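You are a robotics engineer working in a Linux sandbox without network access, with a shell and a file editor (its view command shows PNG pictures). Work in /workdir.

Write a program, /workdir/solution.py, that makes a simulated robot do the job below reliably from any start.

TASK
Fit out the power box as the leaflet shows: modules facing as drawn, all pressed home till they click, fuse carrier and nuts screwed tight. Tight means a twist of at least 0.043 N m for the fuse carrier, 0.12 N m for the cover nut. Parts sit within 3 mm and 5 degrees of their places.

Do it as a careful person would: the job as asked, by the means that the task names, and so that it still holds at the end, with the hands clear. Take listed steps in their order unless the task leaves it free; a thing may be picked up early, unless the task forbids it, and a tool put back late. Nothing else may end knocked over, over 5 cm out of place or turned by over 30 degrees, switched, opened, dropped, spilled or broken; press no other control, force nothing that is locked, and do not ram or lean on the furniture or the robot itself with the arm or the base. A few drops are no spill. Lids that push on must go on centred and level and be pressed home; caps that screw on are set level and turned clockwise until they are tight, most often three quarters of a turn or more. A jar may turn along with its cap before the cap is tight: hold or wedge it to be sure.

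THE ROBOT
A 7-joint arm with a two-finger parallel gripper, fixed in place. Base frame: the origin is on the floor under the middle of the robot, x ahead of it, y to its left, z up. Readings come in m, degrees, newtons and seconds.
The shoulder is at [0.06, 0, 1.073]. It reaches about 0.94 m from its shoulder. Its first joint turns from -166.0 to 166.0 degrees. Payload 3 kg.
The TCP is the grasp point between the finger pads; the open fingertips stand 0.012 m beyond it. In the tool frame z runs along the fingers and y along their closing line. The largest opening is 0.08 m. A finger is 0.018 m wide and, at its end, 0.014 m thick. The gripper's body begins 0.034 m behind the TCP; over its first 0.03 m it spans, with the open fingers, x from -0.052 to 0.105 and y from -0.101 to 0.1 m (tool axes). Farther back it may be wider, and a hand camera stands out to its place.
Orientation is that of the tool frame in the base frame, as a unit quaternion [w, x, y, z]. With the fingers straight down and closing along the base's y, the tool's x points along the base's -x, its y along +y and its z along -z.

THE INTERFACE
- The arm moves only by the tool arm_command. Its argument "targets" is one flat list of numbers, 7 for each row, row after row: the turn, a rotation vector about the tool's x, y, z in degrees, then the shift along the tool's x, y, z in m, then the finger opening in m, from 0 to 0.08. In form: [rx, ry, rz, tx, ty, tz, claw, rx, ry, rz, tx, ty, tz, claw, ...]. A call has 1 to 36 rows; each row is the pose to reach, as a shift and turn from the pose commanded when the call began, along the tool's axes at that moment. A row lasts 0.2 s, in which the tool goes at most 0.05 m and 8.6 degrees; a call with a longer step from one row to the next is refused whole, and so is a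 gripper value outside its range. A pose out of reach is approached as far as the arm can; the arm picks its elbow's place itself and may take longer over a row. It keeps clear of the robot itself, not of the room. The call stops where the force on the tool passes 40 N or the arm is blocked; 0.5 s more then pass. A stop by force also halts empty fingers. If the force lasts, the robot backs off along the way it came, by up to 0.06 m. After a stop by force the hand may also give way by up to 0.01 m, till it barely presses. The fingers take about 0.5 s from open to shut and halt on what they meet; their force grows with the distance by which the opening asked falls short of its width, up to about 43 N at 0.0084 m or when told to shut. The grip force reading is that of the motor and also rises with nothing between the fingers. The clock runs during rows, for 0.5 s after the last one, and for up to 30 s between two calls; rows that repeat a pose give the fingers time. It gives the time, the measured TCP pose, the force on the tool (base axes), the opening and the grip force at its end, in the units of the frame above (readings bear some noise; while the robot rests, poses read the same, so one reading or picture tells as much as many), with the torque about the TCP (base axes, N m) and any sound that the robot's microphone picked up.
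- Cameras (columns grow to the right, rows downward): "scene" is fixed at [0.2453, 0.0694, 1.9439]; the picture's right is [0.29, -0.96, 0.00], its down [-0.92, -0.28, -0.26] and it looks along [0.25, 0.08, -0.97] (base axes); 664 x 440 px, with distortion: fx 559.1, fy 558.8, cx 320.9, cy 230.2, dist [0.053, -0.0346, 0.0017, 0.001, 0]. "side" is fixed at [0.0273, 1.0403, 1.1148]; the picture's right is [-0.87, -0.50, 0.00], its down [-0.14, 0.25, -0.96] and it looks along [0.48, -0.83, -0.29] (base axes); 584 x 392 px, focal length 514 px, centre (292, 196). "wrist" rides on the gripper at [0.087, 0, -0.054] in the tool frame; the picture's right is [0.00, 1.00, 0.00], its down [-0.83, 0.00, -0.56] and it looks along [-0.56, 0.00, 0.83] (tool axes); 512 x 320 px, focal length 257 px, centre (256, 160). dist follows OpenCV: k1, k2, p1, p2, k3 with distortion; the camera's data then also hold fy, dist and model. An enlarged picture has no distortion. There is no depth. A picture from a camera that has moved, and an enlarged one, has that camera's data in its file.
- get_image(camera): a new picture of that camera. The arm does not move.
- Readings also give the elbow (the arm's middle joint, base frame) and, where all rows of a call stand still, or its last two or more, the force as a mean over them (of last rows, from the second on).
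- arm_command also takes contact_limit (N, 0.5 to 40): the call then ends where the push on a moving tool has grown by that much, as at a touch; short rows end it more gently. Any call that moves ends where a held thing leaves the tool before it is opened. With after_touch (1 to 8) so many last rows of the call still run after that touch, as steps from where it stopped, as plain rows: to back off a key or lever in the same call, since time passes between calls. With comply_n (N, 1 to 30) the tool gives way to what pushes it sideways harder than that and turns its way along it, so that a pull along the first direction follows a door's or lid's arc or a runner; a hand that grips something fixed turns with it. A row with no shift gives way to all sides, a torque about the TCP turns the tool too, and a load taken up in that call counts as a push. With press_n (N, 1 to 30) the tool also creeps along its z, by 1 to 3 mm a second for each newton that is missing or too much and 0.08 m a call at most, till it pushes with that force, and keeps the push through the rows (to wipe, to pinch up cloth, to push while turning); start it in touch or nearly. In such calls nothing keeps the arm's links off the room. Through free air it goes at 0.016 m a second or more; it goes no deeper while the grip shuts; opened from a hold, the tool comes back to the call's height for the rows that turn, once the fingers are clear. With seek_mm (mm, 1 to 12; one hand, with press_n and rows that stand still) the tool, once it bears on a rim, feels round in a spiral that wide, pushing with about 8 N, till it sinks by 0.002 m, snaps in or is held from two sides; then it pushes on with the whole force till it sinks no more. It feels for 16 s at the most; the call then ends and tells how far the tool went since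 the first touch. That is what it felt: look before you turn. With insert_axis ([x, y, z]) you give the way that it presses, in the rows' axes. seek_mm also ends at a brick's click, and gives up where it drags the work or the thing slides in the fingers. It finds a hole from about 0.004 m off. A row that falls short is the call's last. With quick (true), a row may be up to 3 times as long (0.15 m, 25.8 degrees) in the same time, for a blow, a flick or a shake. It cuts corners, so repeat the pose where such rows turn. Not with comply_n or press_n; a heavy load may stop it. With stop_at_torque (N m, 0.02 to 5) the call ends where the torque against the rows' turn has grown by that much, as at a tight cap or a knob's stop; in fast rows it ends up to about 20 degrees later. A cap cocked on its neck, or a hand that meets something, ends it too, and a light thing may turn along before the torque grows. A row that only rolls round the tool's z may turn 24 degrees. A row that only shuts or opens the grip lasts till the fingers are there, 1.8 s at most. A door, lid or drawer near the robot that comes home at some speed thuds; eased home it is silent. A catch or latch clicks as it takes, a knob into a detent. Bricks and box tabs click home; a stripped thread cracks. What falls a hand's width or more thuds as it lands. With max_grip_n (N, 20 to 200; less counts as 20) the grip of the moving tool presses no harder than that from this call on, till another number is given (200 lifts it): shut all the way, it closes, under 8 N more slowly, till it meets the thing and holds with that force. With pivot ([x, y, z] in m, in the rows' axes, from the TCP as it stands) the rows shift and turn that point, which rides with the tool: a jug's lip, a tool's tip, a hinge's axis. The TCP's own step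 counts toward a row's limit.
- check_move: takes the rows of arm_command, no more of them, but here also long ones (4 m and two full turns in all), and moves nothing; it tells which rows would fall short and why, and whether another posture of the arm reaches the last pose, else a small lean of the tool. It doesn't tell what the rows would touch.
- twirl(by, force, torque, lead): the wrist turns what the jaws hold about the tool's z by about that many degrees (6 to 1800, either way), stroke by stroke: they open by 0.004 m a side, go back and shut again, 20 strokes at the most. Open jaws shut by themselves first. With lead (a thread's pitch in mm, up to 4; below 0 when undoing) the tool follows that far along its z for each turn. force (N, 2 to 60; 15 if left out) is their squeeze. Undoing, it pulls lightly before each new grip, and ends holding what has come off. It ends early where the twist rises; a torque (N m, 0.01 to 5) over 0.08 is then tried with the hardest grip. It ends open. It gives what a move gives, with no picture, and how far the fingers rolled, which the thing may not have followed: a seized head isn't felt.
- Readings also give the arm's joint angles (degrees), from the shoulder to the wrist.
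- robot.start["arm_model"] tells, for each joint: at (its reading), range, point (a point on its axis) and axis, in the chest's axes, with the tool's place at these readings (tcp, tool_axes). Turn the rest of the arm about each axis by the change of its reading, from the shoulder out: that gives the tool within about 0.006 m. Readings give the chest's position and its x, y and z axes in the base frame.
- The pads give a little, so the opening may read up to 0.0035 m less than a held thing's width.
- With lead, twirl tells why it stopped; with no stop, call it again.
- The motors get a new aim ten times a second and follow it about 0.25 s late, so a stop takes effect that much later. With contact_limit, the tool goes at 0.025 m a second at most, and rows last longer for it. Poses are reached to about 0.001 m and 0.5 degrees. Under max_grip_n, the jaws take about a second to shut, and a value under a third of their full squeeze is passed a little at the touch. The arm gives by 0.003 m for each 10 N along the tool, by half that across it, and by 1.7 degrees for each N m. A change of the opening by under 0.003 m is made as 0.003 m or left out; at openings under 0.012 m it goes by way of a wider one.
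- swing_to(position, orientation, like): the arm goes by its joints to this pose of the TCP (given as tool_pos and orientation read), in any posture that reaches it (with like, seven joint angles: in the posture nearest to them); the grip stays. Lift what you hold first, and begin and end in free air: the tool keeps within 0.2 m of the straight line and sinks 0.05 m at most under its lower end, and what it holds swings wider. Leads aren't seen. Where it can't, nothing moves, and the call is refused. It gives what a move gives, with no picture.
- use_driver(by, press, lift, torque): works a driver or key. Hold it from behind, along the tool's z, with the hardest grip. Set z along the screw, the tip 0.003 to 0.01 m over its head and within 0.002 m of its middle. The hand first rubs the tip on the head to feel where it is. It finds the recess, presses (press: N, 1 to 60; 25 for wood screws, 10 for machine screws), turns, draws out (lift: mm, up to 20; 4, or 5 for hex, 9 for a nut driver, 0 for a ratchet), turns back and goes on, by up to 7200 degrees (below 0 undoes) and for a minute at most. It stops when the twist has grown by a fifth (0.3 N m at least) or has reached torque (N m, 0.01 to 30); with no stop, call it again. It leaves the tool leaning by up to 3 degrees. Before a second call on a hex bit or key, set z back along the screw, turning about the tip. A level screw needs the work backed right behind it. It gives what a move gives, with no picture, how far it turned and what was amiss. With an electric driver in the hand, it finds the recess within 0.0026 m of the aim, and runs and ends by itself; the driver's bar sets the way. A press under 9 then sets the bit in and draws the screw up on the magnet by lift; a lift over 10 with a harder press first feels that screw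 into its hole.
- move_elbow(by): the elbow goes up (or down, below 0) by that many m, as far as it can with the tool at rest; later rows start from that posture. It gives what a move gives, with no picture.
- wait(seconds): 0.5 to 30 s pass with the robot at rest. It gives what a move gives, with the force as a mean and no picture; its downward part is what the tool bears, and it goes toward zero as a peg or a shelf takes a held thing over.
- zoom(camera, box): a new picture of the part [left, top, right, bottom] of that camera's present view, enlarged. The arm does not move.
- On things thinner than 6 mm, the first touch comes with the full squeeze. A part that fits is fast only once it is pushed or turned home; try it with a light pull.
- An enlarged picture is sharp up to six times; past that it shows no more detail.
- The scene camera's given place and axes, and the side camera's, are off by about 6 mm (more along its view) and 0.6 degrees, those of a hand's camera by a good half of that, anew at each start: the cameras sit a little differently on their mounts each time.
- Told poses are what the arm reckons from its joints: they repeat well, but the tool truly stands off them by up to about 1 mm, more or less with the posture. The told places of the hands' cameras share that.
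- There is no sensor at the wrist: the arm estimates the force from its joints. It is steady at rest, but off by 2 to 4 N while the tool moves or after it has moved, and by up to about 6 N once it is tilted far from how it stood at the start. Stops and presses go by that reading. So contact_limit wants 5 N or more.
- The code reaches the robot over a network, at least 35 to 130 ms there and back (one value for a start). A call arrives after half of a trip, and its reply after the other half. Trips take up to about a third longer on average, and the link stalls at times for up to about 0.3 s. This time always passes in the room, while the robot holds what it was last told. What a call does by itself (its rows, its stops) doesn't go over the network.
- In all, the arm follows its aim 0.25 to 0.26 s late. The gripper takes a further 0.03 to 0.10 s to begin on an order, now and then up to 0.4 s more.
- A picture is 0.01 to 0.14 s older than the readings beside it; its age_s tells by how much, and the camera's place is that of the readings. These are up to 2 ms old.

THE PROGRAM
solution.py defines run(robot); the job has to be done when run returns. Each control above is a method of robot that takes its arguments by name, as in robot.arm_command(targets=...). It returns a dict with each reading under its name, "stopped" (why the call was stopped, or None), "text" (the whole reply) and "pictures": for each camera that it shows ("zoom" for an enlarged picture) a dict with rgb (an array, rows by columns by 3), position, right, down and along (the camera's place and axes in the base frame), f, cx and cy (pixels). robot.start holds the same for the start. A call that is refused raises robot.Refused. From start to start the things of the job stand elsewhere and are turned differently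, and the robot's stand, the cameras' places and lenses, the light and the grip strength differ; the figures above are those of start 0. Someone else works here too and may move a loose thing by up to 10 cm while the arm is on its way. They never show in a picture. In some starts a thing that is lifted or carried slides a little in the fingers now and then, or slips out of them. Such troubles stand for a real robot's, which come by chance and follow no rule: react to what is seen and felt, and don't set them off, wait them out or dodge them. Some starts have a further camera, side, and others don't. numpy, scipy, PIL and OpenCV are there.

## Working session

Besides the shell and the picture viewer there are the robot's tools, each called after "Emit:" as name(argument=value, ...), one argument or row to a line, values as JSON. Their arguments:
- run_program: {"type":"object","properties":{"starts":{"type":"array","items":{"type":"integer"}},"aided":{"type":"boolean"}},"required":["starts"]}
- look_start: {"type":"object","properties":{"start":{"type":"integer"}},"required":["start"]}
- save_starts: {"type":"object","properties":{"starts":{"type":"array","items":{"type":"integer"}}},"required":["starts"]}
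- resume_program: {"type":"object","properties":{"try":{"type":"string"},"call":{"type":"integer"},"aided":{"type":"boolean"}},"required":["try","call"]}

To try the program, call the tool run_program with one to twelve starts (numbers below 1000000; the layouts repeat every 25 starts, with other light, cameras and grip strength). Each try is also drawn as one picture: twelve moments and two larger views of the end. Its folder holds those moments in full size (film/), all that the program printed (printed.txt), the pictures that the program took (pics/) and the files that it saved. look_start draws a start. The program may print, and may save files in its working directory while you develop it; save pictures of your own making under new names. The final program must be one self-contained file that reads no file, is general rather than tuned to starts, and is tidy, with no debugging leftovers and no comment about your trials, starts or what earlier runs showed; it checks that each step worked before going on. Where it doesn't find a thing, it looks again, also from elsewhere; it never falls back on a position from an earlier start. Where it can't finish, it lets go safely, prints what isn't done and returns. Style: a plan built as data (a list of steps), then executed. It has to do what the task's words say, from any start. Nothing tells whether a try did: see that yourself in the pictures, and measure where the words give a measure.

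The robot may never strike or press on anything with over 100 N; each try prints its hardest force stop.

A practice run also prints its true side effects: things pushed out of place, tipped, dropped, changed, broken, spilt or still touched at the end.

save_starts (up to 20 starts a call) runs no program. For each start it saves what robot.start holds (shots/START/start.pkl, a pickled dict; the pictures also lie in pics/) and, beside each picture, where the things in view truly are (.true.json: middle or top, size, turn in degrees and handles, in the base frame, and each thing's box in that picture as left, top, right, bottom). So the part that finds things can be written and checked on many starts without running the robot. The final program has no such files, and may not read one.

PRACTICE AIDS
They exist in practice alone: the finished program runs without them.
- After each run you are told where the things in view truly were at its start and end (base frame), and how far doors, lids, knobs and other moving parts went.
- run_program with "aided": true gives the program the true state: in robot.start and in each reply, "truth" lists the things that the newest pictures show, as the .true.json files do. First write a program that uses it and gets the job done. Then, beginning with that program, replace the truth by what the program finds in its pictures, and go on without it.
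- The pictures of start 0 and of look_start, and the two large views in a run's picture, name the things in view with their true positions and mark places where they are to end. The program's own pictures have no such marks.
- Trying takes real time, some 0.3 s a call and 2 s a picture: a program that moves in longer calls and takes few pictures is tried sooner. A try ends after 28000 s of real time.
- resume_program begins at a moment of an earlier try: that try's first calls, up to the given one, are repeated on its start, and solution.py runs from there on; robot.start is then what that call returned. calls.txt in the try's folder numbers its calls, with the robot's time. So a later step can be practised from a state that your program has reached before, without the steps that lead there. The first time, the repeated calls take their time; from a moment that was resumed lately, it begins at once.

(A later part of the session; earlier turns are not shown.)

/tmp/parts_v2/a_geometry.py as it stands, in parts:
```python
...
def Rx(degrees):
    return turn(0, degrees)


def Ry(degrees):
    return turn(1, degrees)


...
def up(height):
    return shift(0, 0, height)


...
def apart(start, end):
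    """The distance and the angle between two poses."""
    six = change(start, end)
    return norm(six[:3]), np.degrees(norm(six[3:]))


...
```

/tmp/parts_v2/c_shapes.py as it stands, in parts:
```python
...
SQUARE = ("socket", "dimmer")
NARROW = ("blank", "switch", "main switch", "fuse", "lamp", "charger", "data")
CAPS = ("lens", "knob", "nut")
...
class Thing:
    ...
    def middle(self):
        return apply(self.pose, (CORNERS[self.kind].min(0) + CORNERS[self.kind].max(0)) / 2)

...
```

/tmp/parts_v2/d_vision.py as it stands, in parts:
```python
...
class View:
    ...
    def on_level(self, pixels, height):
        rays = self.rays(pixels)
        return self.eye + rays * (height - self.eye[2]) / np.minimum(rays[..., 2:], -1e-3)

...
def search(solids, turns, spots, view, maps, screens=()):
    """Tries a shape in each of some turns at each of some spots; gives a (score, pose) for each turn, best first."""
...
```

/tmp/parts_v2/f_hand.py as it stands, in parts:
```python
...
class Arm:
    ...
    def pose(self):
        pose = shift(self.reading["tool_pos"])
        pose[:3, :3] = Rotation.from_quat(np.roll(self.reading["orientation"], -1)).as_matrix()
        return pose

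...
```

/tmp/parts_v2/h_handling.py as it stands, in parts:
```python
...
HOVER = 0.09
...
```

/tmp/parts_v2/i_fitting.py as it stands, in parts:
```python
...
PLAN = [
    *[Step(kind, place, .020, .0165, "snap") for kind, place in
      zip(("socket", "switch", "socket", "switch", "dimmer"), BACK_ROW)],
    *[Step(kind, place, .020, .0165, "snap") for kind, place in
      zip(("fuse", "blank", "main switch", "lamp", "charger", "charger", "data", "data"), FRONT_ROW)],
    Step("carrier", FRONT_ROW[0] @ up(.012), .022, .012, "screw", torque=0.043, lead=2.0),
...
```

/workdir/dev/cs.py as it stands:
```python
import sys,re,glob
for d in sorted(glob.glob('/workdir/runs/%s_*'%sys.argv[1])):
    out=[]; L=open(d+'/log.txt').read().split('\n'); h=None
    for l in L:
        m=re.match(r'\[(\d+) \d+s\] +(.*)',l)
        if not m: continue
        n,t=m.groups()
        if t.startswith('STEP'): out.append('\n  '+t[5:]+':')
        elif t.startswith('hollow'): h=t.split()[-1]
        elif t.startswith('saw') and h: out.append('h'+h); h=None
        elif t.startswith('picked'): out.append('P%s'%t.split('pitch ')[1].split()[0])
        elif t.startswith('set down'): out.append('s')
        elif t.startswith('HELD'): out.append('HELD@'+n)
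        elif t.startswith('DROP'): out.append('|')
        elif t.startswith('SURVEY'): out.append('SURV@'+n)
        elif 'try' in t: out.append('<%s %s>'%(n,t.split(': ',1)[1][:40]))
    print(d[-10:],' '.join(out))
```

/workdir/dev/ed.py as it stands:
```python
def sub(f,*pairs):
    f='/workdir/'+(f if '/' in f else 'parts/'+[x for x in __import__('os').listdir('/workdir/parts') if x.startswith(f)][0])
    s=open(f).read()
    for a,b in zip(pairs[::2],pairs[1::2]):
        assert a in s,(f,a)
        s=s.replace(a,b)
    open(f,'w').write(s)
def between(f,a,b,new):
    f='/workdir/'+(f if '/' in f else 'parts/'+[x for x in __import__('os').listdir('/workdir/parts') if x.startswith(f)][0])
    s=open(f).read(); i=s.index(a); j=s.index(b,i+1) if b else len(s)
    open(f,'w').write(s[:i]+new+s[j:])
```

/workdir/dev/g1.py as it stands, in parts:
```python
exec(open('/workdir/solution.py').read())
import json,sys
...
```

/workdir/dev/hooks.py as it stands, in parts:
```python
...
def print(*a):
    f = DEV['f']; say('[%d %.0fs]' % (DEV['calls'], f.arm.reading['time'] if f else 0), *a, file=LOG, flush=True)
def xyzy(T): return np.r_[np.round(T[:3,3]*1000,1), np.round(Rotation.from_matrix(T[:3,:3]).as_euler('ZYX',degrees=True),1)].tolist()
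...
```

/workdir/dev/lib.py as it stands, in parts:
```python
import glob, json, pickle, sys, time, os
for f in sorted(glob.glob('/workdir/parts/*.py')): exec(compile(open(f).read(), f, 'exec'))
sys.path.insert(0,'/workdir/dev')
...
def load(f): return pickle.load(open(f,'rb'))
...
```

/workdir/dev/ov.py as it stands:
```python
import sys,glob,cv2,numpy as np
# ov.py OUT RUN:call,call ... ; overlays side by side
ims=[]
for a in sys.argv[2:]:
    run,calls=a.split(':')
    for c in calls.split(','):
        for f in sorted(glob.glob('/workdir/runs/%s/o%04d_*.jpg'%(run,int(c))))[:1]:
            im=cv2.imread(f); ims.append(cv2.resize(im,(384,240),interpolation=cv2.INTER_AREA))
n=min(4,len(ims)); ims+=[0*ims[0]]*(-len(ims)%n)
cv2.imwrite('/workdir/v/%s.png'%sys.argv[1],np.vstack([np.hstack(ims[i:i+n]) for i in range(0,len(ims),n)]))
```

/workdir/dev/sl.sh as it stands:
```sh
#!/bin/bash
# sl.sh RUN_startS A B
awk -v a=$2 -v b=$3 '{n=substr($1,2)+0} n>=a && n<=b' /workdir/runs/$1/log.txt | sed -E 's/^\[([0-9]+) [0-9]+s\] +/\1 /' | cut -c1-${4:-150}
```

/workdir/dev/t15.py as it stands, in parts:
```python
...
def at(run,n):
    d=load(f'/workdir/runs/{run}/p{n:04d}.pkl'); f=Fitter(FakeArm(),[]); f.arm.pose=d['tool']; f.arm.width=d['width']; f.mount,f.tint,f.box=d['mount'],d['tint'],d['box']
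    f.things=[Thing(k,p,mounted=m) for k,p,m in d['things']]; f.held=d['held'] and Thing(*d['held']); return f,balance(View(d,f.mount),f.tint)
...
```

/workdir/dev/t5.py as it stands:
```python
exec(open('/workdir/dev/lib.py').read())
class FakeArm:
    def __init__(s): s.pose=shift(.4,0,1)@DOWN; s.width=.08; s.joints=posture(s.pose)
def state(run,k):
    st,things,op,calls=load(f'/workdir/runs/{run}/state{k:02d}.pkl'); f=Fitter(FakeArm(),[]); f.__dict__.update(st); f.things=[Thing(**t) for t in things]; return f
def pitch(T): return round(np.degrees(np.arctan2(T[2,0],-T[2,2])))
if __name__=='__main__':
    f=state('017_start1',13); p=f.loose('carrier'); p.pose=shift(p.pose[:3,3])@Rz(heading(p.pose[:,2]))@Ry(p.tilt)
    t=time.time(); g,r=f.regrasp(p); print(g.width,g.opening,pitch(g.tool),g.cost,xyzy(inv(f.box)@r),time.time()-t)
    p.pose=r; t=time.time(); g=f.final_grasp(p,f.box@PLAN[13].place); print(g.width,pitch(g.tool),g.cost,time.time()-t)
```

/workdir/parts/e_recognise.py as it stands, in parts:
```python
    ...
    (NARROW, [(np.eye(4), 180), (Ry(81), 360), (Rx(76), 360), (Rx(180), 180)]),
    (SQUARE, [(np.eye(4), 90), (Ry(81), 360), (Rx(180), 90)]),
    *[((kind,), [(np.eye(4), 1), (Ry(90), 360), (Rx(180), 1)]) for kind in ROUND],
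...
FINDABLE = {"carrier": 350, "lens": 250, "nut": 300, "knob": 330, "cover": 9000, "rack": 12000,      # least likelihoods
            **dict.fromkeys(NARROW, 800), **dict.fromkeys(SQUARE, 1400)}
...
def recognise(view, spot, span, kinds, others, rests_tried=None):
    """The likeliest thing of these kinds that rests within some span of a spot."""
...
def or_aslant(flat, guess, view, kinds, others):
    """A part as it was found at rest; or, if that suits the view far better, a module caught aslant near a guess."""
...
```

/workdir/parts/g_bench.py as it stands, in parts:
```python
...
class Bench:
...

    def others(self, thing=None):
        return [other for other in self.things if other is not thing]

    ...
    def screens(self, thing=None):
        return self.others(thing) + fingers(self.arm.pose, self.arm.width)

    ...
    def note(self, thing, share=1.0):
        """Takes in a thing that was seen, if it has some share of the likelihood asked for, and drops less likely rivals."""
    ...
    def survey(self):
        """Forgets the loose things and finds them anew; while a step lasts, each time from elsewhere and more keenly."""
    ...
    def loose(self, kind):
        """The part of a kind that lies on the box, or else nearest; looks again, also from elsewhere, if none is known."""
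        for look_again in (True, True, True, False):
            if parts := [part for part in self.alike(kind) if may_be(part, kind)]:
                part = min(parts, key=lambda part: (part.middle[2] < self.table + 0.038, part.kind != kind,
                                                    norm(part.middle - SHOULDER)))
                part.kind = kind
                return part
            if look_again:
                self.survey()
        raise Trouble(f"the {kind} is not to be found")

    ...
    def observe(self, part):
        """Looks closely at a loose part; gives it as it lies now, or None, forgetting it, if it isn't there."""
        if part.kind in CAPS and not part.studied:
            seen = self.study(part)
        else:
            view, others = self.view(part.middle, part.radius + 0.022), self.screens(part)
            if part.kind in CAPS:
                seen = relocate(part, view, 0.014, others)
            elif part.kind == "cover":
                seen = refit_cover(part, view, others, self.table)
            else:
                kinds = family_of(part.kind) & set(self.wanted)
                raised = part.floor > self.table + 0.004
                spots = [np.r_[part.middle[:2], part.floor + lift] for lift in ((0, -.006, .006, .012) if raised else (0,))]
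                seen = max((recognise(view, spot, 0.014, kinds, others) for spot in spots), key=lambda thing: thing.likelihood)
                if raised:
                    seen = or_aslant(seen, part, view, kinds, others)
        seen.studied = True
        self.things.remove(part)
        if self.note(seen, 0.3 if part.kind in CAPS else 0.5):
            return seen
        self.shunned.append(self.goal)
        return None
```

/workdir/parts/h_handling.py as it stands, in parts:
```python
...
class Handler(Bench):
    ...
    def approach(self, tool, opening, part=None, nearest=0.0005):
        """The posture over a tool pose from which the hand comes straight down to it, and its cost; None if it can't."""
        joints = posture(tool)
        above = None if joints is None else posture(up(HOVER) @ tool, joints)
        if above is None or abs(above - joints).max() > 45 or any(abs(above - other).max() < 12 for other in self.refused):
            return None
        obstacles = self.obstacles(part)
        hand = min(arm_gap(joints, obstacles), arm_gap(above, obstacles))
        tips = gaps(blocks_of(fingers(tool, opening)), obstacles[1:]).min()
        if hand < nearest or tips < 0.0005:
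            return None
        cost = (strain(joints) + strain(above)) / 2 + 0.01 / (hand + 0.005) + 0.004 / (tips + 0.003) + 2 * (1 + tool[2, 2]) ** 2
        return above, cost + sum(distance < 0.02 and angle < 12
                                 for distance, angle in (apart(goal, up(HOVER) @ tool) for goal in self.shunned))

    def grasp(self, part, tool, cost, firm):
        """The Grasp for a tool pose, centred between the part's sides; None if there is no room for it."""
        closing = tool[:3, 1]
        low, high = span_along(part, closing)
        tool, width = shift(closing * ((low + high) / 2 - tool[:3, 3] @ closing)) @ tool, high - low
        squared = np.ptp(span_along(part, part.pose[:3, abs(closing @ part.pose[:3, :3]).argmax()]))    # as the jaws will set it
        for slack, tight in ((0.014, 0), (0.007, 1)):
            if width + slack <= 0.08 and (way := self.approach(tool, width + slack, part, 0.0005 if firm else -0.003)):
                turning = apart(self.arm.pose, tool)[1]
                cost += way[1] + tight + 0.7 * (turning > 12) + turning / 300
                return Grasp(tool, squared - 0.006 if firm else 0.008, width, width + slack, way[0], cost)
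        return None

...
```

Emit:
run_program(
  starts=[2,6,15,19],
)

```text
start 2: the program ran to its end; ended at 2078 s after 1129 calls; force stops 1, the hardest at 40 N; side effects: none; picture: runs/049_start2/film.png
truly, at the start (base frame, m): cover plate middle [0.727, -0.416, 0.753], turned 0.0 degrees; socket module middle [0.656, 0.145, 0.756], turned -167.0 degrees; switch module middle [0.487, 0.403, 0.75], turned 93.0 degrees; socket module middle [0.435, 0.184, 0.756], turned -116.0 degrees; switch module middle [0.491, -0.159, 0.75], turned 32.0 degrees; dimmer module middle [0.72, 0.428, 0.76], turned 5.0 degrees; fuse module middle [0.583, 0.156, 0.751], turned 119.0 degrees; blank module middle [0.752, 0.15, 0.75], turned -42.0 degrees; main switch module middle [0.629, 0.489, 0.75], turned -123.0 degrees; lamp module middle [0.707, 0.28, 0.751], turned 147.0 degrees; charger module middle [0.556, 0.38, 0.75], turned -110.0 degrees; charger module middle [0.784, 0.269, 0.75], turned -55.0 degrees; data module middle [0.741, 0.355, 0.75], turned 89.0 degrees; data module middle [0.442, 0.046, 0.75], turned 9.0 degrees; dimmer knob middle [0.504, -0.277, 0.776], turned -167.0 degrees; lamp lens middle [0.514, -0.321, 0.774], turned -167.0 degrees
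truly, at the end (base frame, m): cover plate middle [0.727, -0.416, 0.753], turned 0.0 degrees; socket module middle [0.682, 0.019, 0.781], turned -90.0 degrees; switch module middle [0.683, -0.085, 0.783], turned -90.0 degrees; socket module middle [0.682, -0.05, 0.781], turned -90.0 degrees; switch module middle [0.683, -0.016, 0.783], turned -90.0 degrees; dimmer module middle [0.682, -0.119, 0.786], turned -90.0 degrees; fuse module middle [0.604, 0.03, 0.781], turned 90.0 degrees; blank module middle [0.604, 0.007, 0.781], turned -90.0 degrees; main switch module middle [0.605, -0.016, 0.783], turned -90.0 degrees; lamp module middle [0.605, -0.039, 0.784], turned -90.0 degrees; charger module middle [0.605, -0.062, 0.781], turned 90.0 degrees; charger module middle [0.605, -0.085, 0.781], turned -90.0 degrees; data module middle [0.741, 0.355, 0.75], turned 89.0 degrees; data module middle [0.44, 0.046, 0.75], turned 6.0 degrees; dimmer knob middle [0.504, -0.277, 0.776], turned -167.0 degrees; lamp lens middle [0.514, -0.321, 0.774], turned -167.0 degrees

start 6: the program ran to its end; ended at 2808 s after 1443 calls; force stops 0; side effects: none; picture: runs/049_start6/film.png
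truly, at the start (base frame, m): cover plate middle [0.671, 0.255, 0.753], turned -80.0 degrees; socket module middle [0.077, 0.554, 0.756], turned -47.0 degrees; switch module middle [0.162, 0.507, 0.75], turned -122.0 degrees; socket module middle [0.261, 0.791, 0.756], turned -43.0 degrees; switch module middle [0.159, 0.686, 0.75], turned 53.0 degrees; dimmer module middle [0.321, 0.583, 0.76], turned -84.0 degrees; fuse module middle [0.096, 0.434, 0.751], turned 2.0 degrees; blank module middle [0.265, 0.631, 0.75], turned -70.0 degrees; main switch module middle [0.334, 0.269, 0.75], turned -38.0 degrees; lamp module middle [0.227, 0.461, 0.751], turned 148.0 degrees; charger module middle [-0.041, 0.619, 0.75], turned -35.0 degrees; charger module middle [0.245, 0.553, 0.75], turned 92.0 degrees; data module middle [0.126, 0.606, 0.75], turned 17.0 degrees; data module middle [0.084, 0.771, 0.75], turned -24.0 degrees; dimmer knob middle [0.471, 0.178, 0.776], turned -141.0 degrees; lamp lens middle [0.499, 0.143, 0.774], turned -141.0 degrees
truly, at the end (base frame, m): cover plate middle [0.671, 0.255, 0.753], turned -80.0 degrees; socket module middle [0.398, 0.496, 0.781], turned -45.0 degrees; switch module middle [0.472, 0.423, 0.783], turned -45.0 degrees; socket module middle [0.447, 0.447, 0.781], turned -45.0 degrees; switch module middle [0.423, 0.472, 0.783], turned -45.0 degrees; dimmer module middle [0.496, 0.398, 0.786], turned -45.0 degrees; fuse module middle [0.335, 0.449, 0.781], turned 136.0 degrees; blank module middle [0.351, 0.433, 0.781], turned -45.0 degrees; main switch module middle [0.129, 0.152, 0.062], turned -20.0 degrees; lamp module middle [0.227, 0.461, 0.751], turned 148.0 degrees; charger module middle [-0.041, 0.619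, 0.75], turned -35.0 degrees; charger module middle [0.245, 0.553, 0.75], turned 92.0 degrees; data module middle [0.126, 0.606, 0.75], turned 17.0 degrees; data module middle [0.084, 0.771, 0.75], turned -24.0 degrees; dimmer knob middle [0.471, 0.178, 0.776], turned -141.0 degrees; lamp lens middle [0.499, 0.143, 0.774], turned -141.0 degrees

start 15: the program ran to its end; ended at 5291 s after 3039 calls; force stops 0; side effects: none; picture: runs/049_start15/film.png
truly, at the start (base frame, m): cover plate middle [0.569, -0.185, 0.753], turned -86.0 degrees; socket module middle [0.759, 0.349, 0.756], turned 27.0 degrees; switch module middle [0.491, 0.478, 0.75], turned 28.0 degrees; socket module middle [0.648, 0.623, 0.756], turned -54.0 degrees; switch module middle [0.344, 0.466, 0.75], turned -89.0 degrees; dimmer module middle [0.662, 0.398, 0.76], turned 15.0 degrees; fuse module middle [0.464, 0.349, 0.751], turned -101.0 degrees; blank module middle [0.61, 0.523, 0.75], turned -172.0 degrees; main switch module middle [0.471, 0.284, 0.75], turned -36.0 degrees; lamp module middle [0.544, 0.411, 0.751], turned -86.0 degrees; charger module middle [0.354, 0.353, 0.75], turned -29.0 degrees; charger module middle [0.65, 0.282, 0.75], turned 22.0 degrees; data module middle [0.419, 0.533, 0.75], turned 68.0 degrees; data module middle [0.378, 0.2, 0.75], turned -87.0 degrees; dimmer knob middle [0.339, -0.09, 0.776], turned 178.0 degrees; lamp lens middle [0.338, -0.135, 0.774], turned 178.0 degrees
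truly, at the end (base frame, m): cover plate middle [0.569, -0.185, 0.753], turned -86.0 degrees; socket module middle [0.582, 0.169, 0.781], turned -90.0 degrees; switch module middle [0.583, 0.065, 0.783], turned -90.0 degrees; socket module middle [0.582, 0.1, 0.781], turned -90.0 degrees; switch module middle [0.583, 0.134, 0.783], turned -90.0 degrees; dimmer module middle [0.673, 0.397, 0.762], turned 66.0 degrees; fuse module middle [0.464, 0.349, 0.751], turned -101.0 degrees; blank module middle [0.61, 0.523, 0.75], turned -172.0 degrees; main switch module middle [0.471, 0.284, 0.75], turned -36.0 degrees; lamp module middle [0.544, 0.411, 0.751], turned -86.0 degrees; charger module middle [0.354, 0.353, 0.75], turned -29.0 degrees; charger module middle [0.65, 0.282, 0.75], turned 22.0 degrees; data module middle [0.419, 0.533, 0.75], turned 68.0 degrees; data module middle [0.378, 0.2, 0.75], turned -87.0 degrees; dimmer knob middle [0.339, -0.09, 0.776], turned 178.0 degrees; lamp lens middle [0.338, -0.135, 0.774], turned 178.0 degrees

start 19: the program ran to its end; ended at 2349 s after 1187 calls; force stops 0; side effects: none; picture: runs/049_start19/film.png
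truly, at the start (base frame, m): cover plate middle [0.62, -0.305, 0.753], turned 179.0 degrees; socket module middle [0.597, 0.461, 0.756], turned 101.0 degrees; switch module middle [0.486, 0.375, 0.75], turned 83.0 degrees; socket module middle [0.354, 0.322, 0.756], turned -48.0 degrees; switch module middle [0.534, 0.16, 0.75], turned 33.0 degrees; dimmer module middle [0.458, 0.216, 0.76], turned -66.0 degrees; fuse module middle [0.689, 0.347, 0.751], turned 9.0 degrees; blank module middle [0.373, -0.092, 0.75], turned -80.0 degrees; main switch module middle [0.414, 0.48, 0.75], turned -177.0 degrees; lamp module middle [0.348, 0.112, 0.751], turned 22.0 degrees; charger module middle [0.345, 0.468, 0.75], turned -136.0 degrees; charger module middle [0.342, -0.028, 0.75], turned -118.0 degrees; data module middle [0.586, 0.258, 0.75], turned -37.0 degrees; data module middle [0.605, 0.108, 0.75], turned -173.0 degrees; dimmer knob middle [0.367, -0.169, 0.776], turned 174.0 degrees; lamp lens middle [0.362, -0.213, 0.774], turned 174.0 degrees
truly, at the end (base frame, m): cover plate middle [0.62, -0.305, 0.753], turned 179.0 degrees; socket module middle [0.532, 0.0, 0.781], turned -90.0 degrees; switch module middle [0.533, 0.034, 0.783], turned -90.0 degrees; socket module middle [0.532, 0.069, 0.781], turned -90.0 degrees; switch module middle [0.533, -0.034, 0.783], turned -90.0 degrees; dimmer module middle [0.532, -0.069, 0.786], turned -90.0 degrees; fuse module middle [0.454, 0.081, 0.781], turned -90.0 degrees; blank module middle [0.455, 0.057, 0.781], turned -90.0 degrees; main switch module middle [0.455, 0.035, 0.783], turned -90.0 degrees; lamp module middle [0.455, 0.011, 0.784], turned 90.0 degrees; charger module middle [0.455, -0.035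, 0.781], turned -90.0 degrees; charger module middle [0.454, -0.012, 0.781], turned 90.0 degrees; data module middle [0.586, 0.258, 0.75], turned -37.0 degrees; data module middle [0.605, 0.108, 0.75], turned -173.0 degrees; dimmer knob middle [0.367, -0.169, 0.776], turned 174.0 degrees; lamp lens middle [0.362, -0.213, 0.774], turned 174.0 degrees
```

```bash
cd /workdir; python dev/cs.py 049 | cut -c1-260
```

```text
49_start15 SURV@46 
  0 socket real 110: P-15 s P-0 | <67 injected drop> SURV@99 
  0 socket real 269: P-25 s P-35 s P-0 
  1 switch real 426: P-25 s P-0 | <177 injected drop> SURV@208 
  1 switch real 584: P45 s P45 s P-0 
  2 socket real 731: P-25 s P-0 | <286 injected drop> SURV@316 
  2 socket real 882: P-0 
  3 switch real 947: P-25 s P-0 | <360 injected drop> SURV@387 
  3 switch real 1072: P25 s P-25 s P-0 
  4 dimmer real 1184: P-0 | <445 injected drop> SURV@469 
  4 dimmer real 1269: P-0 s SURV@515 SURV@564 SURV@592 SURV@625 SURV@674 SURV@704 SURV@736 SURV@786 SURV@816 SURV@849 SURV@896 SURV@925 SURV@957 SURV@1006 SURV@1034 SURV@1066 SURV@1115 SURV@1144 SURV@1175 SURV@1226 SURV@1255 <1258 the dimmer could not be broug
  4 dimmer real 3441: SURV@1335 SURV@1364 SURV@1395 SURV@1442 SURV@1470 SURV@1502 SURV@1550 SURV@1579 SURV@1612 SURV@1658 SURV@1687 SURV@1721 SURV@1769 SURV@1798 SURV@1830 SURV@1882 SURV@1911 SURV@1945 SURV@1992 SURV@2021 SURV@2054 SURV@2110 SURV@2139 <2142 th
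  4 dimmer real 5589: SURV@2219 SURV@2248 SURV@2280 SURV@2334 SURV@2363 SURV@2396 SURV@2449 SURV@2478 SURV@2511 SURV@2560 SURV@2589 SURV@2621 SURV@2669 SURV@2698 SURV@2730 SURV@2781 SURV@2811 SURV@2844 SURV@2895 SURV@2924 SURV@2957 SURV@3004 SURV@3033 <3036 th
49_start19 SURV@47 
  0 socket real 112: P-0 | <56 injected drop> SURV@100 
  0 socket real 290: P-25 s P-0 
  1 switch real 379: P15 s P-25 s P-0 | <171 injected drop> SURV@205 
  1 switch real 607: P45 s P-0 
  2 socket real 719: P-0 | <254 injected drop> SURV@291 
  2 socket real 894: P45 s P45 s P-0 
  3 switch real 1054: SURV@376 SURV@411 P-25 s P-0 | <435 injected drop> SURV@474 
  3 switch real 1577: P-0 s P-25 s P-0 
  4 dimmer real 1769: P-0 | <538 injected drop> SURV@569 
  4 dimmer real 1883: P-0 
  5 fuse real 1947: P-35 s P-0 | <610 injected drop> SURV@637 
  5 fuse real 2084: P-15 s P-35 s P-0 
  6 blank real 2236: P15 s P-25 s P-0 | <722 injected drop> SURV@756 
  6 blank real 2456: P-25 s P-0 
  7 main switch real 2572: P-25 s P-0 | <825 injected drop> SURV@850 
  7 main switch real 2694: P-35 s P-0 
  8 lamp real 2819: P15 s P-25 s P-0 | <934 injected drop> SURV@958 
  8 lamp real 2988: P-35 s P-25 s P-0 
  9 charger real 3125: P25 s P45 s P-0 | <1036 injected drop> SURV@1059 
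  9 charger real 3276: P-35 s P-0 
  10 charger real 3369: P45 s P-0 | <1114 injected drop> SURV@1136 
  10 charger real 3462: P-35 s P-25 s P-0
049_start2 SURV@46 
  0 socket real 108: P-0 | <55 injected drop> SURV@84 
  0 socket real 207: P-0 
  1 switch real 253: P15 s P-25 s P-0 | <141 injected drop> SURV@171 
  1 switch real 436: P-0 s P-25 s P-0 
  2 socket real 612: P-25 s P-25 s P-0 | <263 injected drop> SURV@291 
  2 socket real 768: P45 s P-0 
  3 switch real 878: P15 s P-25 s P-0 | <364 injected drop> SURV@391 
  3 switch real 1037: P-0 s P45 s P-0 
  4 dimmer real 1210: P-0 | <451 injected drop> SURV@476 
  4 dimmer real 1307: P45 s P-0 
  5 fuse real 1414: P15 s P-35 s P-0 | <543 injected drop> SURV@567 
  5 fuse real 1568: <572 the jaws missed the fuse> SURV@609 
  5 fuse real 1774: P-25 s P-15 s P-0 
  6 blank real 1931: P45 s P-0 | <690 injected drop> SURV@722 
  6 blank real 2077: P-35 s P-0 
  7 main switch real 2202: P-0 s P45 s P-0 | <798 injected drop> SURV@820 
  7 main switch real 2340: P15 s P-25 s P-0 
  8 lamp real 2528: P-25 s P-0 | <895 injected drop> SURV@916 
  8 lamp real 2631: P-25 s P-0 
  9 charger real 2734: P45 s P-0 | <972 injected drop> SURV@992 
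  9 charger real 2836: P-0 s P-25 s P-0 
  10 charger real 2980: P-25 s P-0 | <1064 injected drop> SURV@1080 
  10 charger real 3068: P15 s P-25 s P-0
049_start6 SURV@47 
  0 socket real 116: P-0 | <56 injected drop> SURV@90 
  0 socket real 257: P15 s P-0 
  1 switch real 367: P-25 s P-0 | <150 injected drop> SURV@193 
  1 switch real 606: P-25 s P-0 
  2 socket real 688: P15 s P-0 | <250 injected drop> SURV@291 
  2 socket real 915: P-0 s P-25 s P-25 s P-0 
  3 switch real 1121: SURV@395 SURV@437 SURV@503 P15 s SURV@542 P45 s P45 s P-0 | <579 injected drop> SURV@611 
  3 switch real 2019: P-35 s P-0 
  4 dimmer real 2144: P-0 | <659 injected drop> SURV@684 
  4 dimmer real 2230: P-0 
  5 fuse real 2285: P52 s P-0 | <731 injected drop> SURV@753 
  5 fuse real 2397: P-0 s P-0 s P-0 s P-15 s P-25 s P-0 
  6 blank real 2620: P-25 s P-0 | <851 injected drop> SURV@875 
  6 blank real 2752: P-0 s P45 s P-25 s P-25 s P-0 
  7 main switch real 2984: P-0 s P45 s P-0 | <978 injected drop> SURV@1009 
  7 main switch real 3176: SURV@1043 SURV@1091 SURV@1121 <1121 the main switch is not to be found> SURV@1158 
  7 main switch real 3659: SURV@1203 SURV@1238 SURV@1271 <1271 the main switch is not to be found> SURV@1321 
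  7 main switch real 4210: SURV@1351 SURV@1393 SURV@1440 <1440 the main switch is not to be found>
```

```bash
cd /workdir && dev/sl.sh 049_start15 445 740 150 | grep -E "dimmer|socket|set down|touch|SURV|DROP|picked" | head -50
```

```text
445 dimmer, try 1: injected drop
465 saw dimmer 3070 [-215.0, -35.4, -22.1, -4.0, 0.3, -81.0] 
469 SURVEY () missing []
469 STEP 4 dimmer real 1269
471 saw dimmer 2249 [-217.1, -37.1, -21.7, -104.4, -81.3, 7.5] 
473 touch short by 0.5 [ 1.8 -0.1 -0.9]
475 picked dimmer width 45.4 of 46.0 pitch -0 cost 1.2
478 touch short by 6.6 [1.1 0.9 4.2]
480 set down [-300.2, 124.6, -22.8, -115.6, -81.1, -0.9] pitch -0
481 saw dimmer 2748 [-298.9, 126.2, -22.8, 155.8, -0.1, 81.1] 
484 saw dimmer -753 [-296.1, 131.7, -21.9, -32.2, 1.7, -79.3] REJECTED
503 saw dimmer 3034 [-293.0, 127.8, -19.6, 85.5, 75.0, 17.2] 
514 saw dimmer 21 [-511.1, 377.1, -21.4, -66.8, 0.0, 80.9] REJECTED
515 SURVEY () missing ['fuse']
518 saw dimmer -524 [-297.2, 132.5, -20.7, -34.5, 2.4, -78.2] REJECTED
544 saw dimmer 2134 [-294.8, 127.2, -19.1, 49.0, 73.2, -16.3] 
564 SURVEY () missing []
567 saw dimmer -639 [-295.9, 133.6, -19.4, -43.0, 4.9, -75.2] REJECTED
586 saw dimmer 3560 [-294.1, 127.1, -20.2, -23.5, -1.7, -75.3] 
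592 SURVEY () missing []
595 saw dimmer -1189 [-295.4, 135.7, -17.1, 65.3, 72.2, 22.3] REJECTED
614 saw dimmer 3171 [-292.7, 128.0, -19.7, 85.3, 75.1, 17.3] 
625 SURVEY () missing ['fuse']
628 saw dimmer -888 [-295.8, 134.0, -19.1, 63.8, 73.7, 19.6] REJECTED
654 saw dimmer 2492 [-294.4, 127.4, -19.7, -24.7, -2.6, -73.9] 
658 saw dimmer 281 [-405.9, 373.5, -18.8, 49.9, -78.8, 46.0] REJECTED
661 saw dimmer 115 [-297.1, 124.8, -22.0, 156.1, -0.1, 81.1] REJECTED
674 SURVEY () missing []
678 saw dimmer -655 [-295.2, 131.7, -17.6, 156.9, 0.9, 68.6] REJECTED
700 saw dimmer 3461 [-294.0, 127.4, -20.0, 155.9, 2.1, 74.4] 
704 SURVEY () missing []
707 saw dimmer -1100 [-295.0, 135.2, -17.4, 63.8, 74.0, 21.5] REJECTED
725 saw dimmer 3140 [-293.0, 127.7, -19.7, 85.8, 75.2, 17.5] 
736 SURVEY () missing ['fuse']
739 saw dimmer -842 [-295.9, 133.9, -19.2, 63.6, 73.8, 20.3] REJECTED
```

```bash
cd /workdir && python dev/ov.py a 049_start15:481,484,503,518,586,595,628,700
```

```text
(no output)
```

View /workdir/v/a.png

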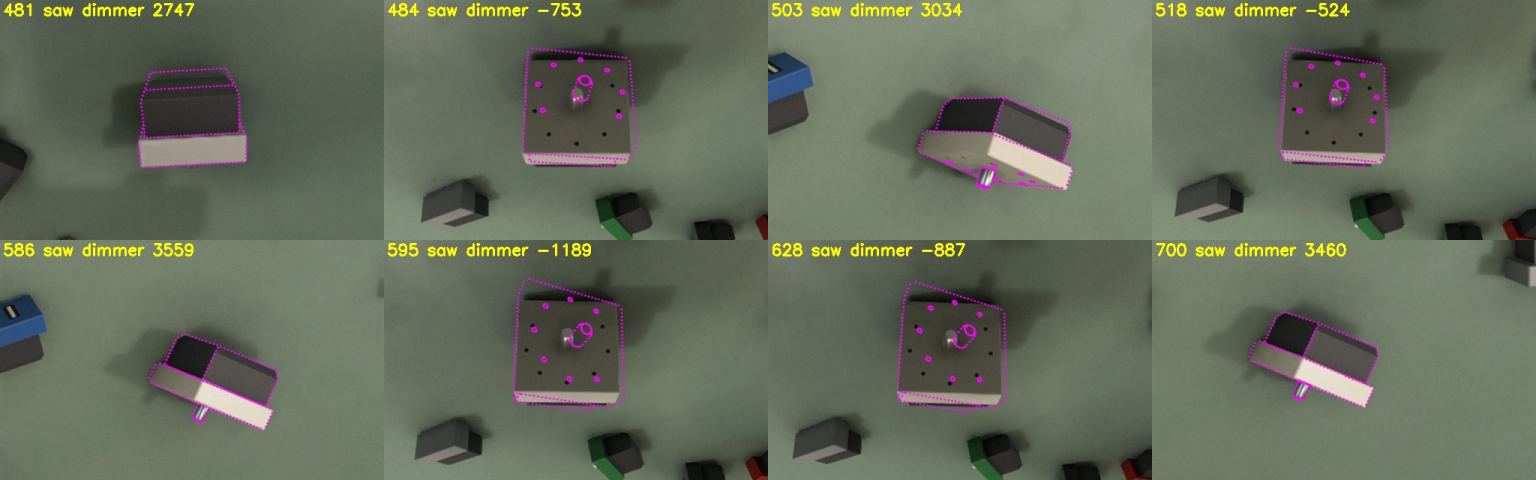

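```bash
cd /workdir && python - <<'E'
exec(open('dev/ed.py').read())
sub('e_','(SQUARE, [(np.eye(4), 90), (Ry(81), 360), (Rx(180), 90)]),','(SQUARE, [(np.eye(4), 90), (Ry(81), 360), (Rx(76), 360), (Rx(180), 90)]),')
sub('g_','''                if raised:
                    seen = or_aslant''','''                if raised or seen.likelihood < FINDABLE[seen.kind]:
                    seen = or_aslant''',
'''    def others(self, thing=None):''','''    def failures(self, pose):
        """How often the present step went wrong after the hand had set out for about this pose."""
        return sum(distance < 0.02 and angle < 12 for distance, angle in (apart(goal, pose) for goal in self.shunned))

    def others(self, thing=None):''',
'''            if look_again:
                self.survey()''','''            if look_again and self.surveys < 30:
                self.survey()''')
sub('h_','''        return above, cost + sum(distance < 0.02 and angle < 12
                                 for distance, angle in (apart(goal, up(HOVER) @ tool) for goal in self.shunned))
''','''        return above, cost + self.failures(up(HOVER) @ tool)
''',
'''        """The Grasp for a tool pose, centred between the part's sides; None if there is no room for it."""''',
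'''        """The Grasp for a tool pose, centred between the part's sides; None if there is no room for it or it keeps failing."""''',
'''        squared = np.ptp(''','''        if self.failures(up(HOVER) @ tool) > 2:
            return None
        squared = np.ptp(''')
E
cat > dev/t32.py <<'E'
exec(open('/workdir/dev/t15.py').read().split("if __name__=='__main__':\n  out")[0])
run='049_start15'
for n in (484,518,567,595,628,678):
    f,v=at(run,n); part=[t for t in f.things if t.kind=='dimmer'][0]; o=f.screens(part); t=time.time()
    s=recognise(v,np.r_[part.middle[:2],part.floor],.014,{'dimmer'},o); print(n,round(s.likelihood),xyzy(inv(f.box)@s.pose),end=' | ')
    s=or_aslant(s,part,v,{'dimmer'},o); print(round(s.likelihood),xyzy(inv(f.box)@s.pose),s.middle,round((s.floor-f.table)*1000),'%.0fs'%(time.time()-t))
E
OMP_NUM_THREADS=1 python dev/t32.py
```

```text
484 206 [-297.8, 128.4, -22.4, 156.1, 0.3, 69.0] | 533 [-298.5, 125.9, -24.3, 156.4, 0.4, 69.0] [0.671 0.397 0.761] -3 3s
518 224 [-297.4, 129.6, -21.5, 155.6, 0.2, 68.6] | 470 [-298.2, 125.8, -24.4, 156.3, 0.7, 68.5] [0.671 0.397 0.76 ] -3 3s
567 -204 [-296.5, 130.5, -21.3, 156.6, 0.5, 68.1] | 429 [-298.8, 126.0, -25.2, 157.3, 1.4, 68.0] [0.671 0.397 0.76 ] -4 3s
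595 -346 [-295.9, 131.1, -19.9, 156.6, 0.5, 68.4] | 486 [-298.5, 125.8, -24.3, 156.4, 0.9, 68.2] [0.671 0.397 0.76 ] -3 3s
628 142 [-297.4, 130.0, -21.5, 155.9, 0.3, 68.5] | 471 [-298.4, 125.9, -24.6, 156.8, 1.1, 68.4] [0.671 0.397 0.76 ] -3 3s
678 -465 [-295.5, 131.4, -19.6, 156.8, 0.5, 68.1] | 454 [-298.7, 125.5, -24.8, 156.7, 0.8, 68.0] [0.671 0.397 0.76 ] -4 3s
```

```bash
cd /workdir && python - <<'E'
exec(open('dev/ed.py').read())
sub('g_','''        """Looks closely at a loose part; gives it as it lies now, or None, forgetting it, if it isn't there."""
''','''        """Looks closely at a loose part; gives it as it lies now, or None, forgetting it, if it isn't there."""
        raised = part.floor > self.table + 0.004
''','''                raised = part.floor > self.table + 0.004
                spots''','''                spots''',
'''        if self.note(seen, 0.3 if part.kind in CAPS else 0.5):''',
'''        as_expected = not raised and norm(seen.middle - part.middle) < 0.006       # then even a side in deep shade will do
        if self.note(seen, 0.3 if part.kind in CAPS else 0.25 if as_expected else 0.5):''')
E
sed -n '/def observe/,$p' parts/g_bench.py; dev/sl.sh 049_start19 335 415 150 | grep -vE "saw (socket|dimmer|fuse|blank|main|lamp|charger|data|nut|lens|knob|carrier|cover|rack)" | head -20;  dev/sl.sh 049_start6 350 545 150 | grep -vE "saw (socket|dimmer|fuse|blank|main|lamp|charger|data|nut|lens|knob|carrier|cover|rack)" | head -30
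```

```text
    def observe(self, part):
        """Looks closely at a loose part; gives it as it lies now, or None, forgetting it, if it isn't there."""
        raised = part.floor > self.table + 0.004
        if part.kind in CAPS and not part.studied:
            seen = self.study(part)
        else:
            view, others = self.view(part.middle, part.radius + 0.022), self.screens(part)
            if part.kind in CAPS:
                seen = relocate(part, view, 0.014, others)
            elif part.kind == "cover":
                seen = refit_cover(part, view, others, self.table)
            else:
                kinds = family_of(part.kind) & set(self.wanted)
                spots = [np.r_[part.middle[:2], part.floor + lift] for lift in ((0, -.006, .006, .012) if raised else (0,))]
                seen = max((recognise(view, spot, 0.014, kinds, others) for spot in spots), key=lambda thing: thing.likelihood)
                if raised or seen.likelihood < FINDABLE[seen.kind]:
                    seen = or_aslant(seen, part, view, kinds, others)
        seen.studied = True
        self.things.remove(part)
        as_expected = not raised and norm(seen.middle - part.middle) < 0.006       # then even a side in deep shade will do
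        if self.note(seen, 0.3 if part.kind in CAPS else 0.25 if as_expected else 0.5):
            return seen
        self.shunned.append(self.goal)
        return None
335 ease [-9.2  0.1 27.5] [-2.6 -0.2  7.9] 0.0
338 box seen [-0.3, -0.2, 0.0, 0.0, -0.1, -0.1]
338 CONFIRM socket 4151 (np.True_, np.True_) [-0.4 -0.3 -0.2] [-0.1  0.1  0.2]
338 STEP 3 switch real 1054
349 saw switch 2421 [88.8, -120.6, -33.8, 10.3, -81.1, -0.5] 
376 SURVEY () missing []
411 saw switch 2359 [-67.9, -50.8, 11.6, 106.9, -79.0, -3.5] 
411 saw switch 2398 [-67.3, -49.9, 11.7, 106.5, -78.4, -3.1] 
411 saw switch 0 [0.3, -76.8, 2.1, -86.2, -6.1, -9.5] REJECTED
411 saw switch 0 [81.0, -86.1, 34.3, -93.6, 11.5, 28.5] REJECTED
411 SURVEY () missing []
413 saw switch 2627 [-68.1, -48.9, 10.9, 103.2, -80.6, -0.2] 
415 touch short by -0.1 [ 0.2  0.6 -0.1]
350 > arm_command  | snap
353 ease [-10.2 -12.3  31.9] [-2.9 -3.9  9.6] 0.0
356 box seen [-0.5, -0.2, -0.2, 0.1, 0.1, -0.1]
356 CONFIRM socket 4700 (np.True_, np.True_) [-0.4 -0.3 -0.1] [-0.1 -0.   0.1]
356 STEP 3 switch real 1121
366 saw switch 686 [-45.4, 173.4, -33.1, -161.3, -0.1, 180.0] REJECTED
387 saw switch 0 [13.3, -36.5, -5.4, -179.7, 2.5, 179.1] REJECTED
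387 saw switch 0 [33.8, -38.6, -4.0, 179.9, -0.1, -180.0] REJECTED
387 saw switch 0 [33.3, 34.3, -4.5, 179.1, -2.5, -177.6] REJECTED
387 saw switch 334 [90.8, -41.3, -8.7, -1.4, 81.1, -0.5] REJECTED
387 saw switch 329 [90.8, -41.2, -8.7, -1.4, 81.1, -0.6] REJECTED
387 saw switch 0 [70.8, 64.3, 0.3, -87.6, -0.1, -0.1] REJECTED
395 SURVEY () missing ['switch']
424 saw switch 973 [-38.8, 171.8, -31.4, 169.0, -3.3, 177.1] 
425 saw switch 145 [-108.0, 60.0, -23.1, 24.7, 0.1, 76.0] REJECTED
429 saw switch 0 [-15.4, -83.2, 20.1, 89.6, 0.1, 0.1] REJECTED
429 saw switch 0 [69.4, -60.0, -9.3, -87.0, 78.4, 3.4] REJECTED
437 SURVEY () missing []
439 saw switch 720 [-42.7, 164.9, -34.4, 2.1, -0.0, 179.9] 
459 saw switch 54 [106.5, -59.8, -25.1, 174.9, -0.1, 0.1] REJECTED
471 saw switch 987 [-39.6, 172.0, -33.1, 174.0, -0.5, -179.9] 
503 SURVEY () missing []
505 saw switch 809 [-42.4, 164.1, -36.7, 2.3, -0.8, 179.9] 
506 saw switch 775 [-42.7, 162.4, -40.3, 2.2, -0.7, 179.9] 
508 touch short by 0.3 [1.4 0.8 1.7]
510 picked switch width 20.3 of 28.6 pitch 15 cost 2.5
513 touch short by -0.2 [-0.1 -1.7  0.3]
513 ease [-0.1 -1.7  0.3] [-0.1 -1.7  0.3] 0.0
515 set down [-375.0, 50.0, -29.4, 43.7, -0.7, 180.0] pitch 15
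533 saw switch 2575 [-395.5, 75.2, -30.9, 34.9, 0.2, 175.8] 
```

```bash
cd /workdir && cat > dev/t33.py <<'E'
exec(open('/workdir/dev/t15.py').read().split("if __name__=='__main__':\n  out")[0])
tot=0
for d in sorted(glob.glob('/workdir/runs/04[238]_*')):
    run=os.path.basename(d); k=0; wanted=None
    for l in open(d+'/log.txt'):
        if m:=re.search(r'STEP (\d+)',l): k=int(m.group(1))
        m=re.search(r'^\[(\d+) .*saw (.*?) (-?\d+) \[(.*?)\] (REJ)?',l)
        if not m or m.group(2) not in NARROW+SQUARE: continue
        n=int(m.group(1)); p=np.array(eval(m.group(4))); rej=bool(m.group(5))
        if not os.path.exists(f'{d}/p{n:04d}.pkl'): continue
        raw=load(f'{d}/p{n:04d}.pkl')
        if raw['tool'][2,3]>.93 or raw['held']: continue
        if not rej and (not run.startswith('048') or m.group(2) not in SQUARE) and int(m.group(3))>1500: continue
        f,v=at(run,n); f.wanted=[s.kind for s in PLAN[k:]]; f.view=lambda *a: v
        c=v.on_level(np.array(v.rgb.shape[1::-1])/2,f.table+.012)
        loose=[t for t in f.things if not t.mounted and t.kind in NARROW+SQUARE]
        if not loose: continue
        part=min(loose,key=lambda t:norm(t.middle-c)); 
        if norm(part.middle-c)>.06: continue
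        old=f.note; got=[]; f.note=lambda t,s: got.append(t) or old(t,s)
        r=f.observe(part); s=got[0]; q=np.array(xyzy(inv(f.box)@s.pose)); tot+=1
        if rej!=(r is None) or not rej and (norm(q[:3]-p[:3])>1.5 or s.kind!=m.group(2)) or rej: print(run,n,m.group(2),m.group(3),'REJ'*rej,'->',s.kind,round(s.likelihood),r is not None,np.round(q[:3]-p[:3],1),round(s.tilt),flush=True)
print(tot)
E
time OMP_NUM_THREADS=1 timeout 560 python dev/t33.py
```

```text
042_start86 428 data -2894 REJ -> data -2894 False [0. 0. 0.] 0
048_start116 340 dimmer 935  -> dimmer 3734 True [ 12.4 -13.4  25.8] 71
048_start116 342 dimmer 1761  -> dimmer 4450 True [ 0.3 -2.6 22.6] 71
048_start116 345 dimmer 1690  -> dimmer 3364 True [-7.7  3.7 13.7] 72
048_start116 347 dimmer 972  -> dimmer 2845 True [-12.5   5.2  15.1] 72
048_start126 201 socket 2475  -> socket 3720 True [-2.6 -0.5 -0.6] 74
107
real	1m30.856s
user	1m25.817s
sys	0m1.170s
```

```bash
cd /workdir && cat > fin.sh <<'E'
#!/bin/bash
python - <<'P'
import glob,re
s=''.join(open(f).read() for f in sorted(glob.glob('/workdir/parts/*.py')))
s=re.sub(r'\n+(# -{20,})',r'\n\n\n\1',s)
open('/workdir/solution.py','w').write(s); compile(s,'solution.py','exec')
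print(len(s.split('\n')),'lines; longest',max(map(len,s.split('\n'))))
P
E
chmod +x fin.sh; ./fin.sh; grep -nE "open\(|pickle|DEV|start [0-9]|print\(" solution.py; cp solution.py /tmp/final_v3.py; cp -r parts /tmp/parts_v3; rm -f runs/029_*/p*.pkl runs/030_*/p*.pkl
```

```text
1753 lines; longest 130
610:def is_open(cap, view):
1181:            mistaken = is_open(seen, view) != (seen.tilt > 90)
1722:                print(f"{name}, try {attempt + 1}: {trouble}")
1752:    print("Not done: " + ", ".join(step.kind for step in undone) if undone else "The power box is fitted out.")
```

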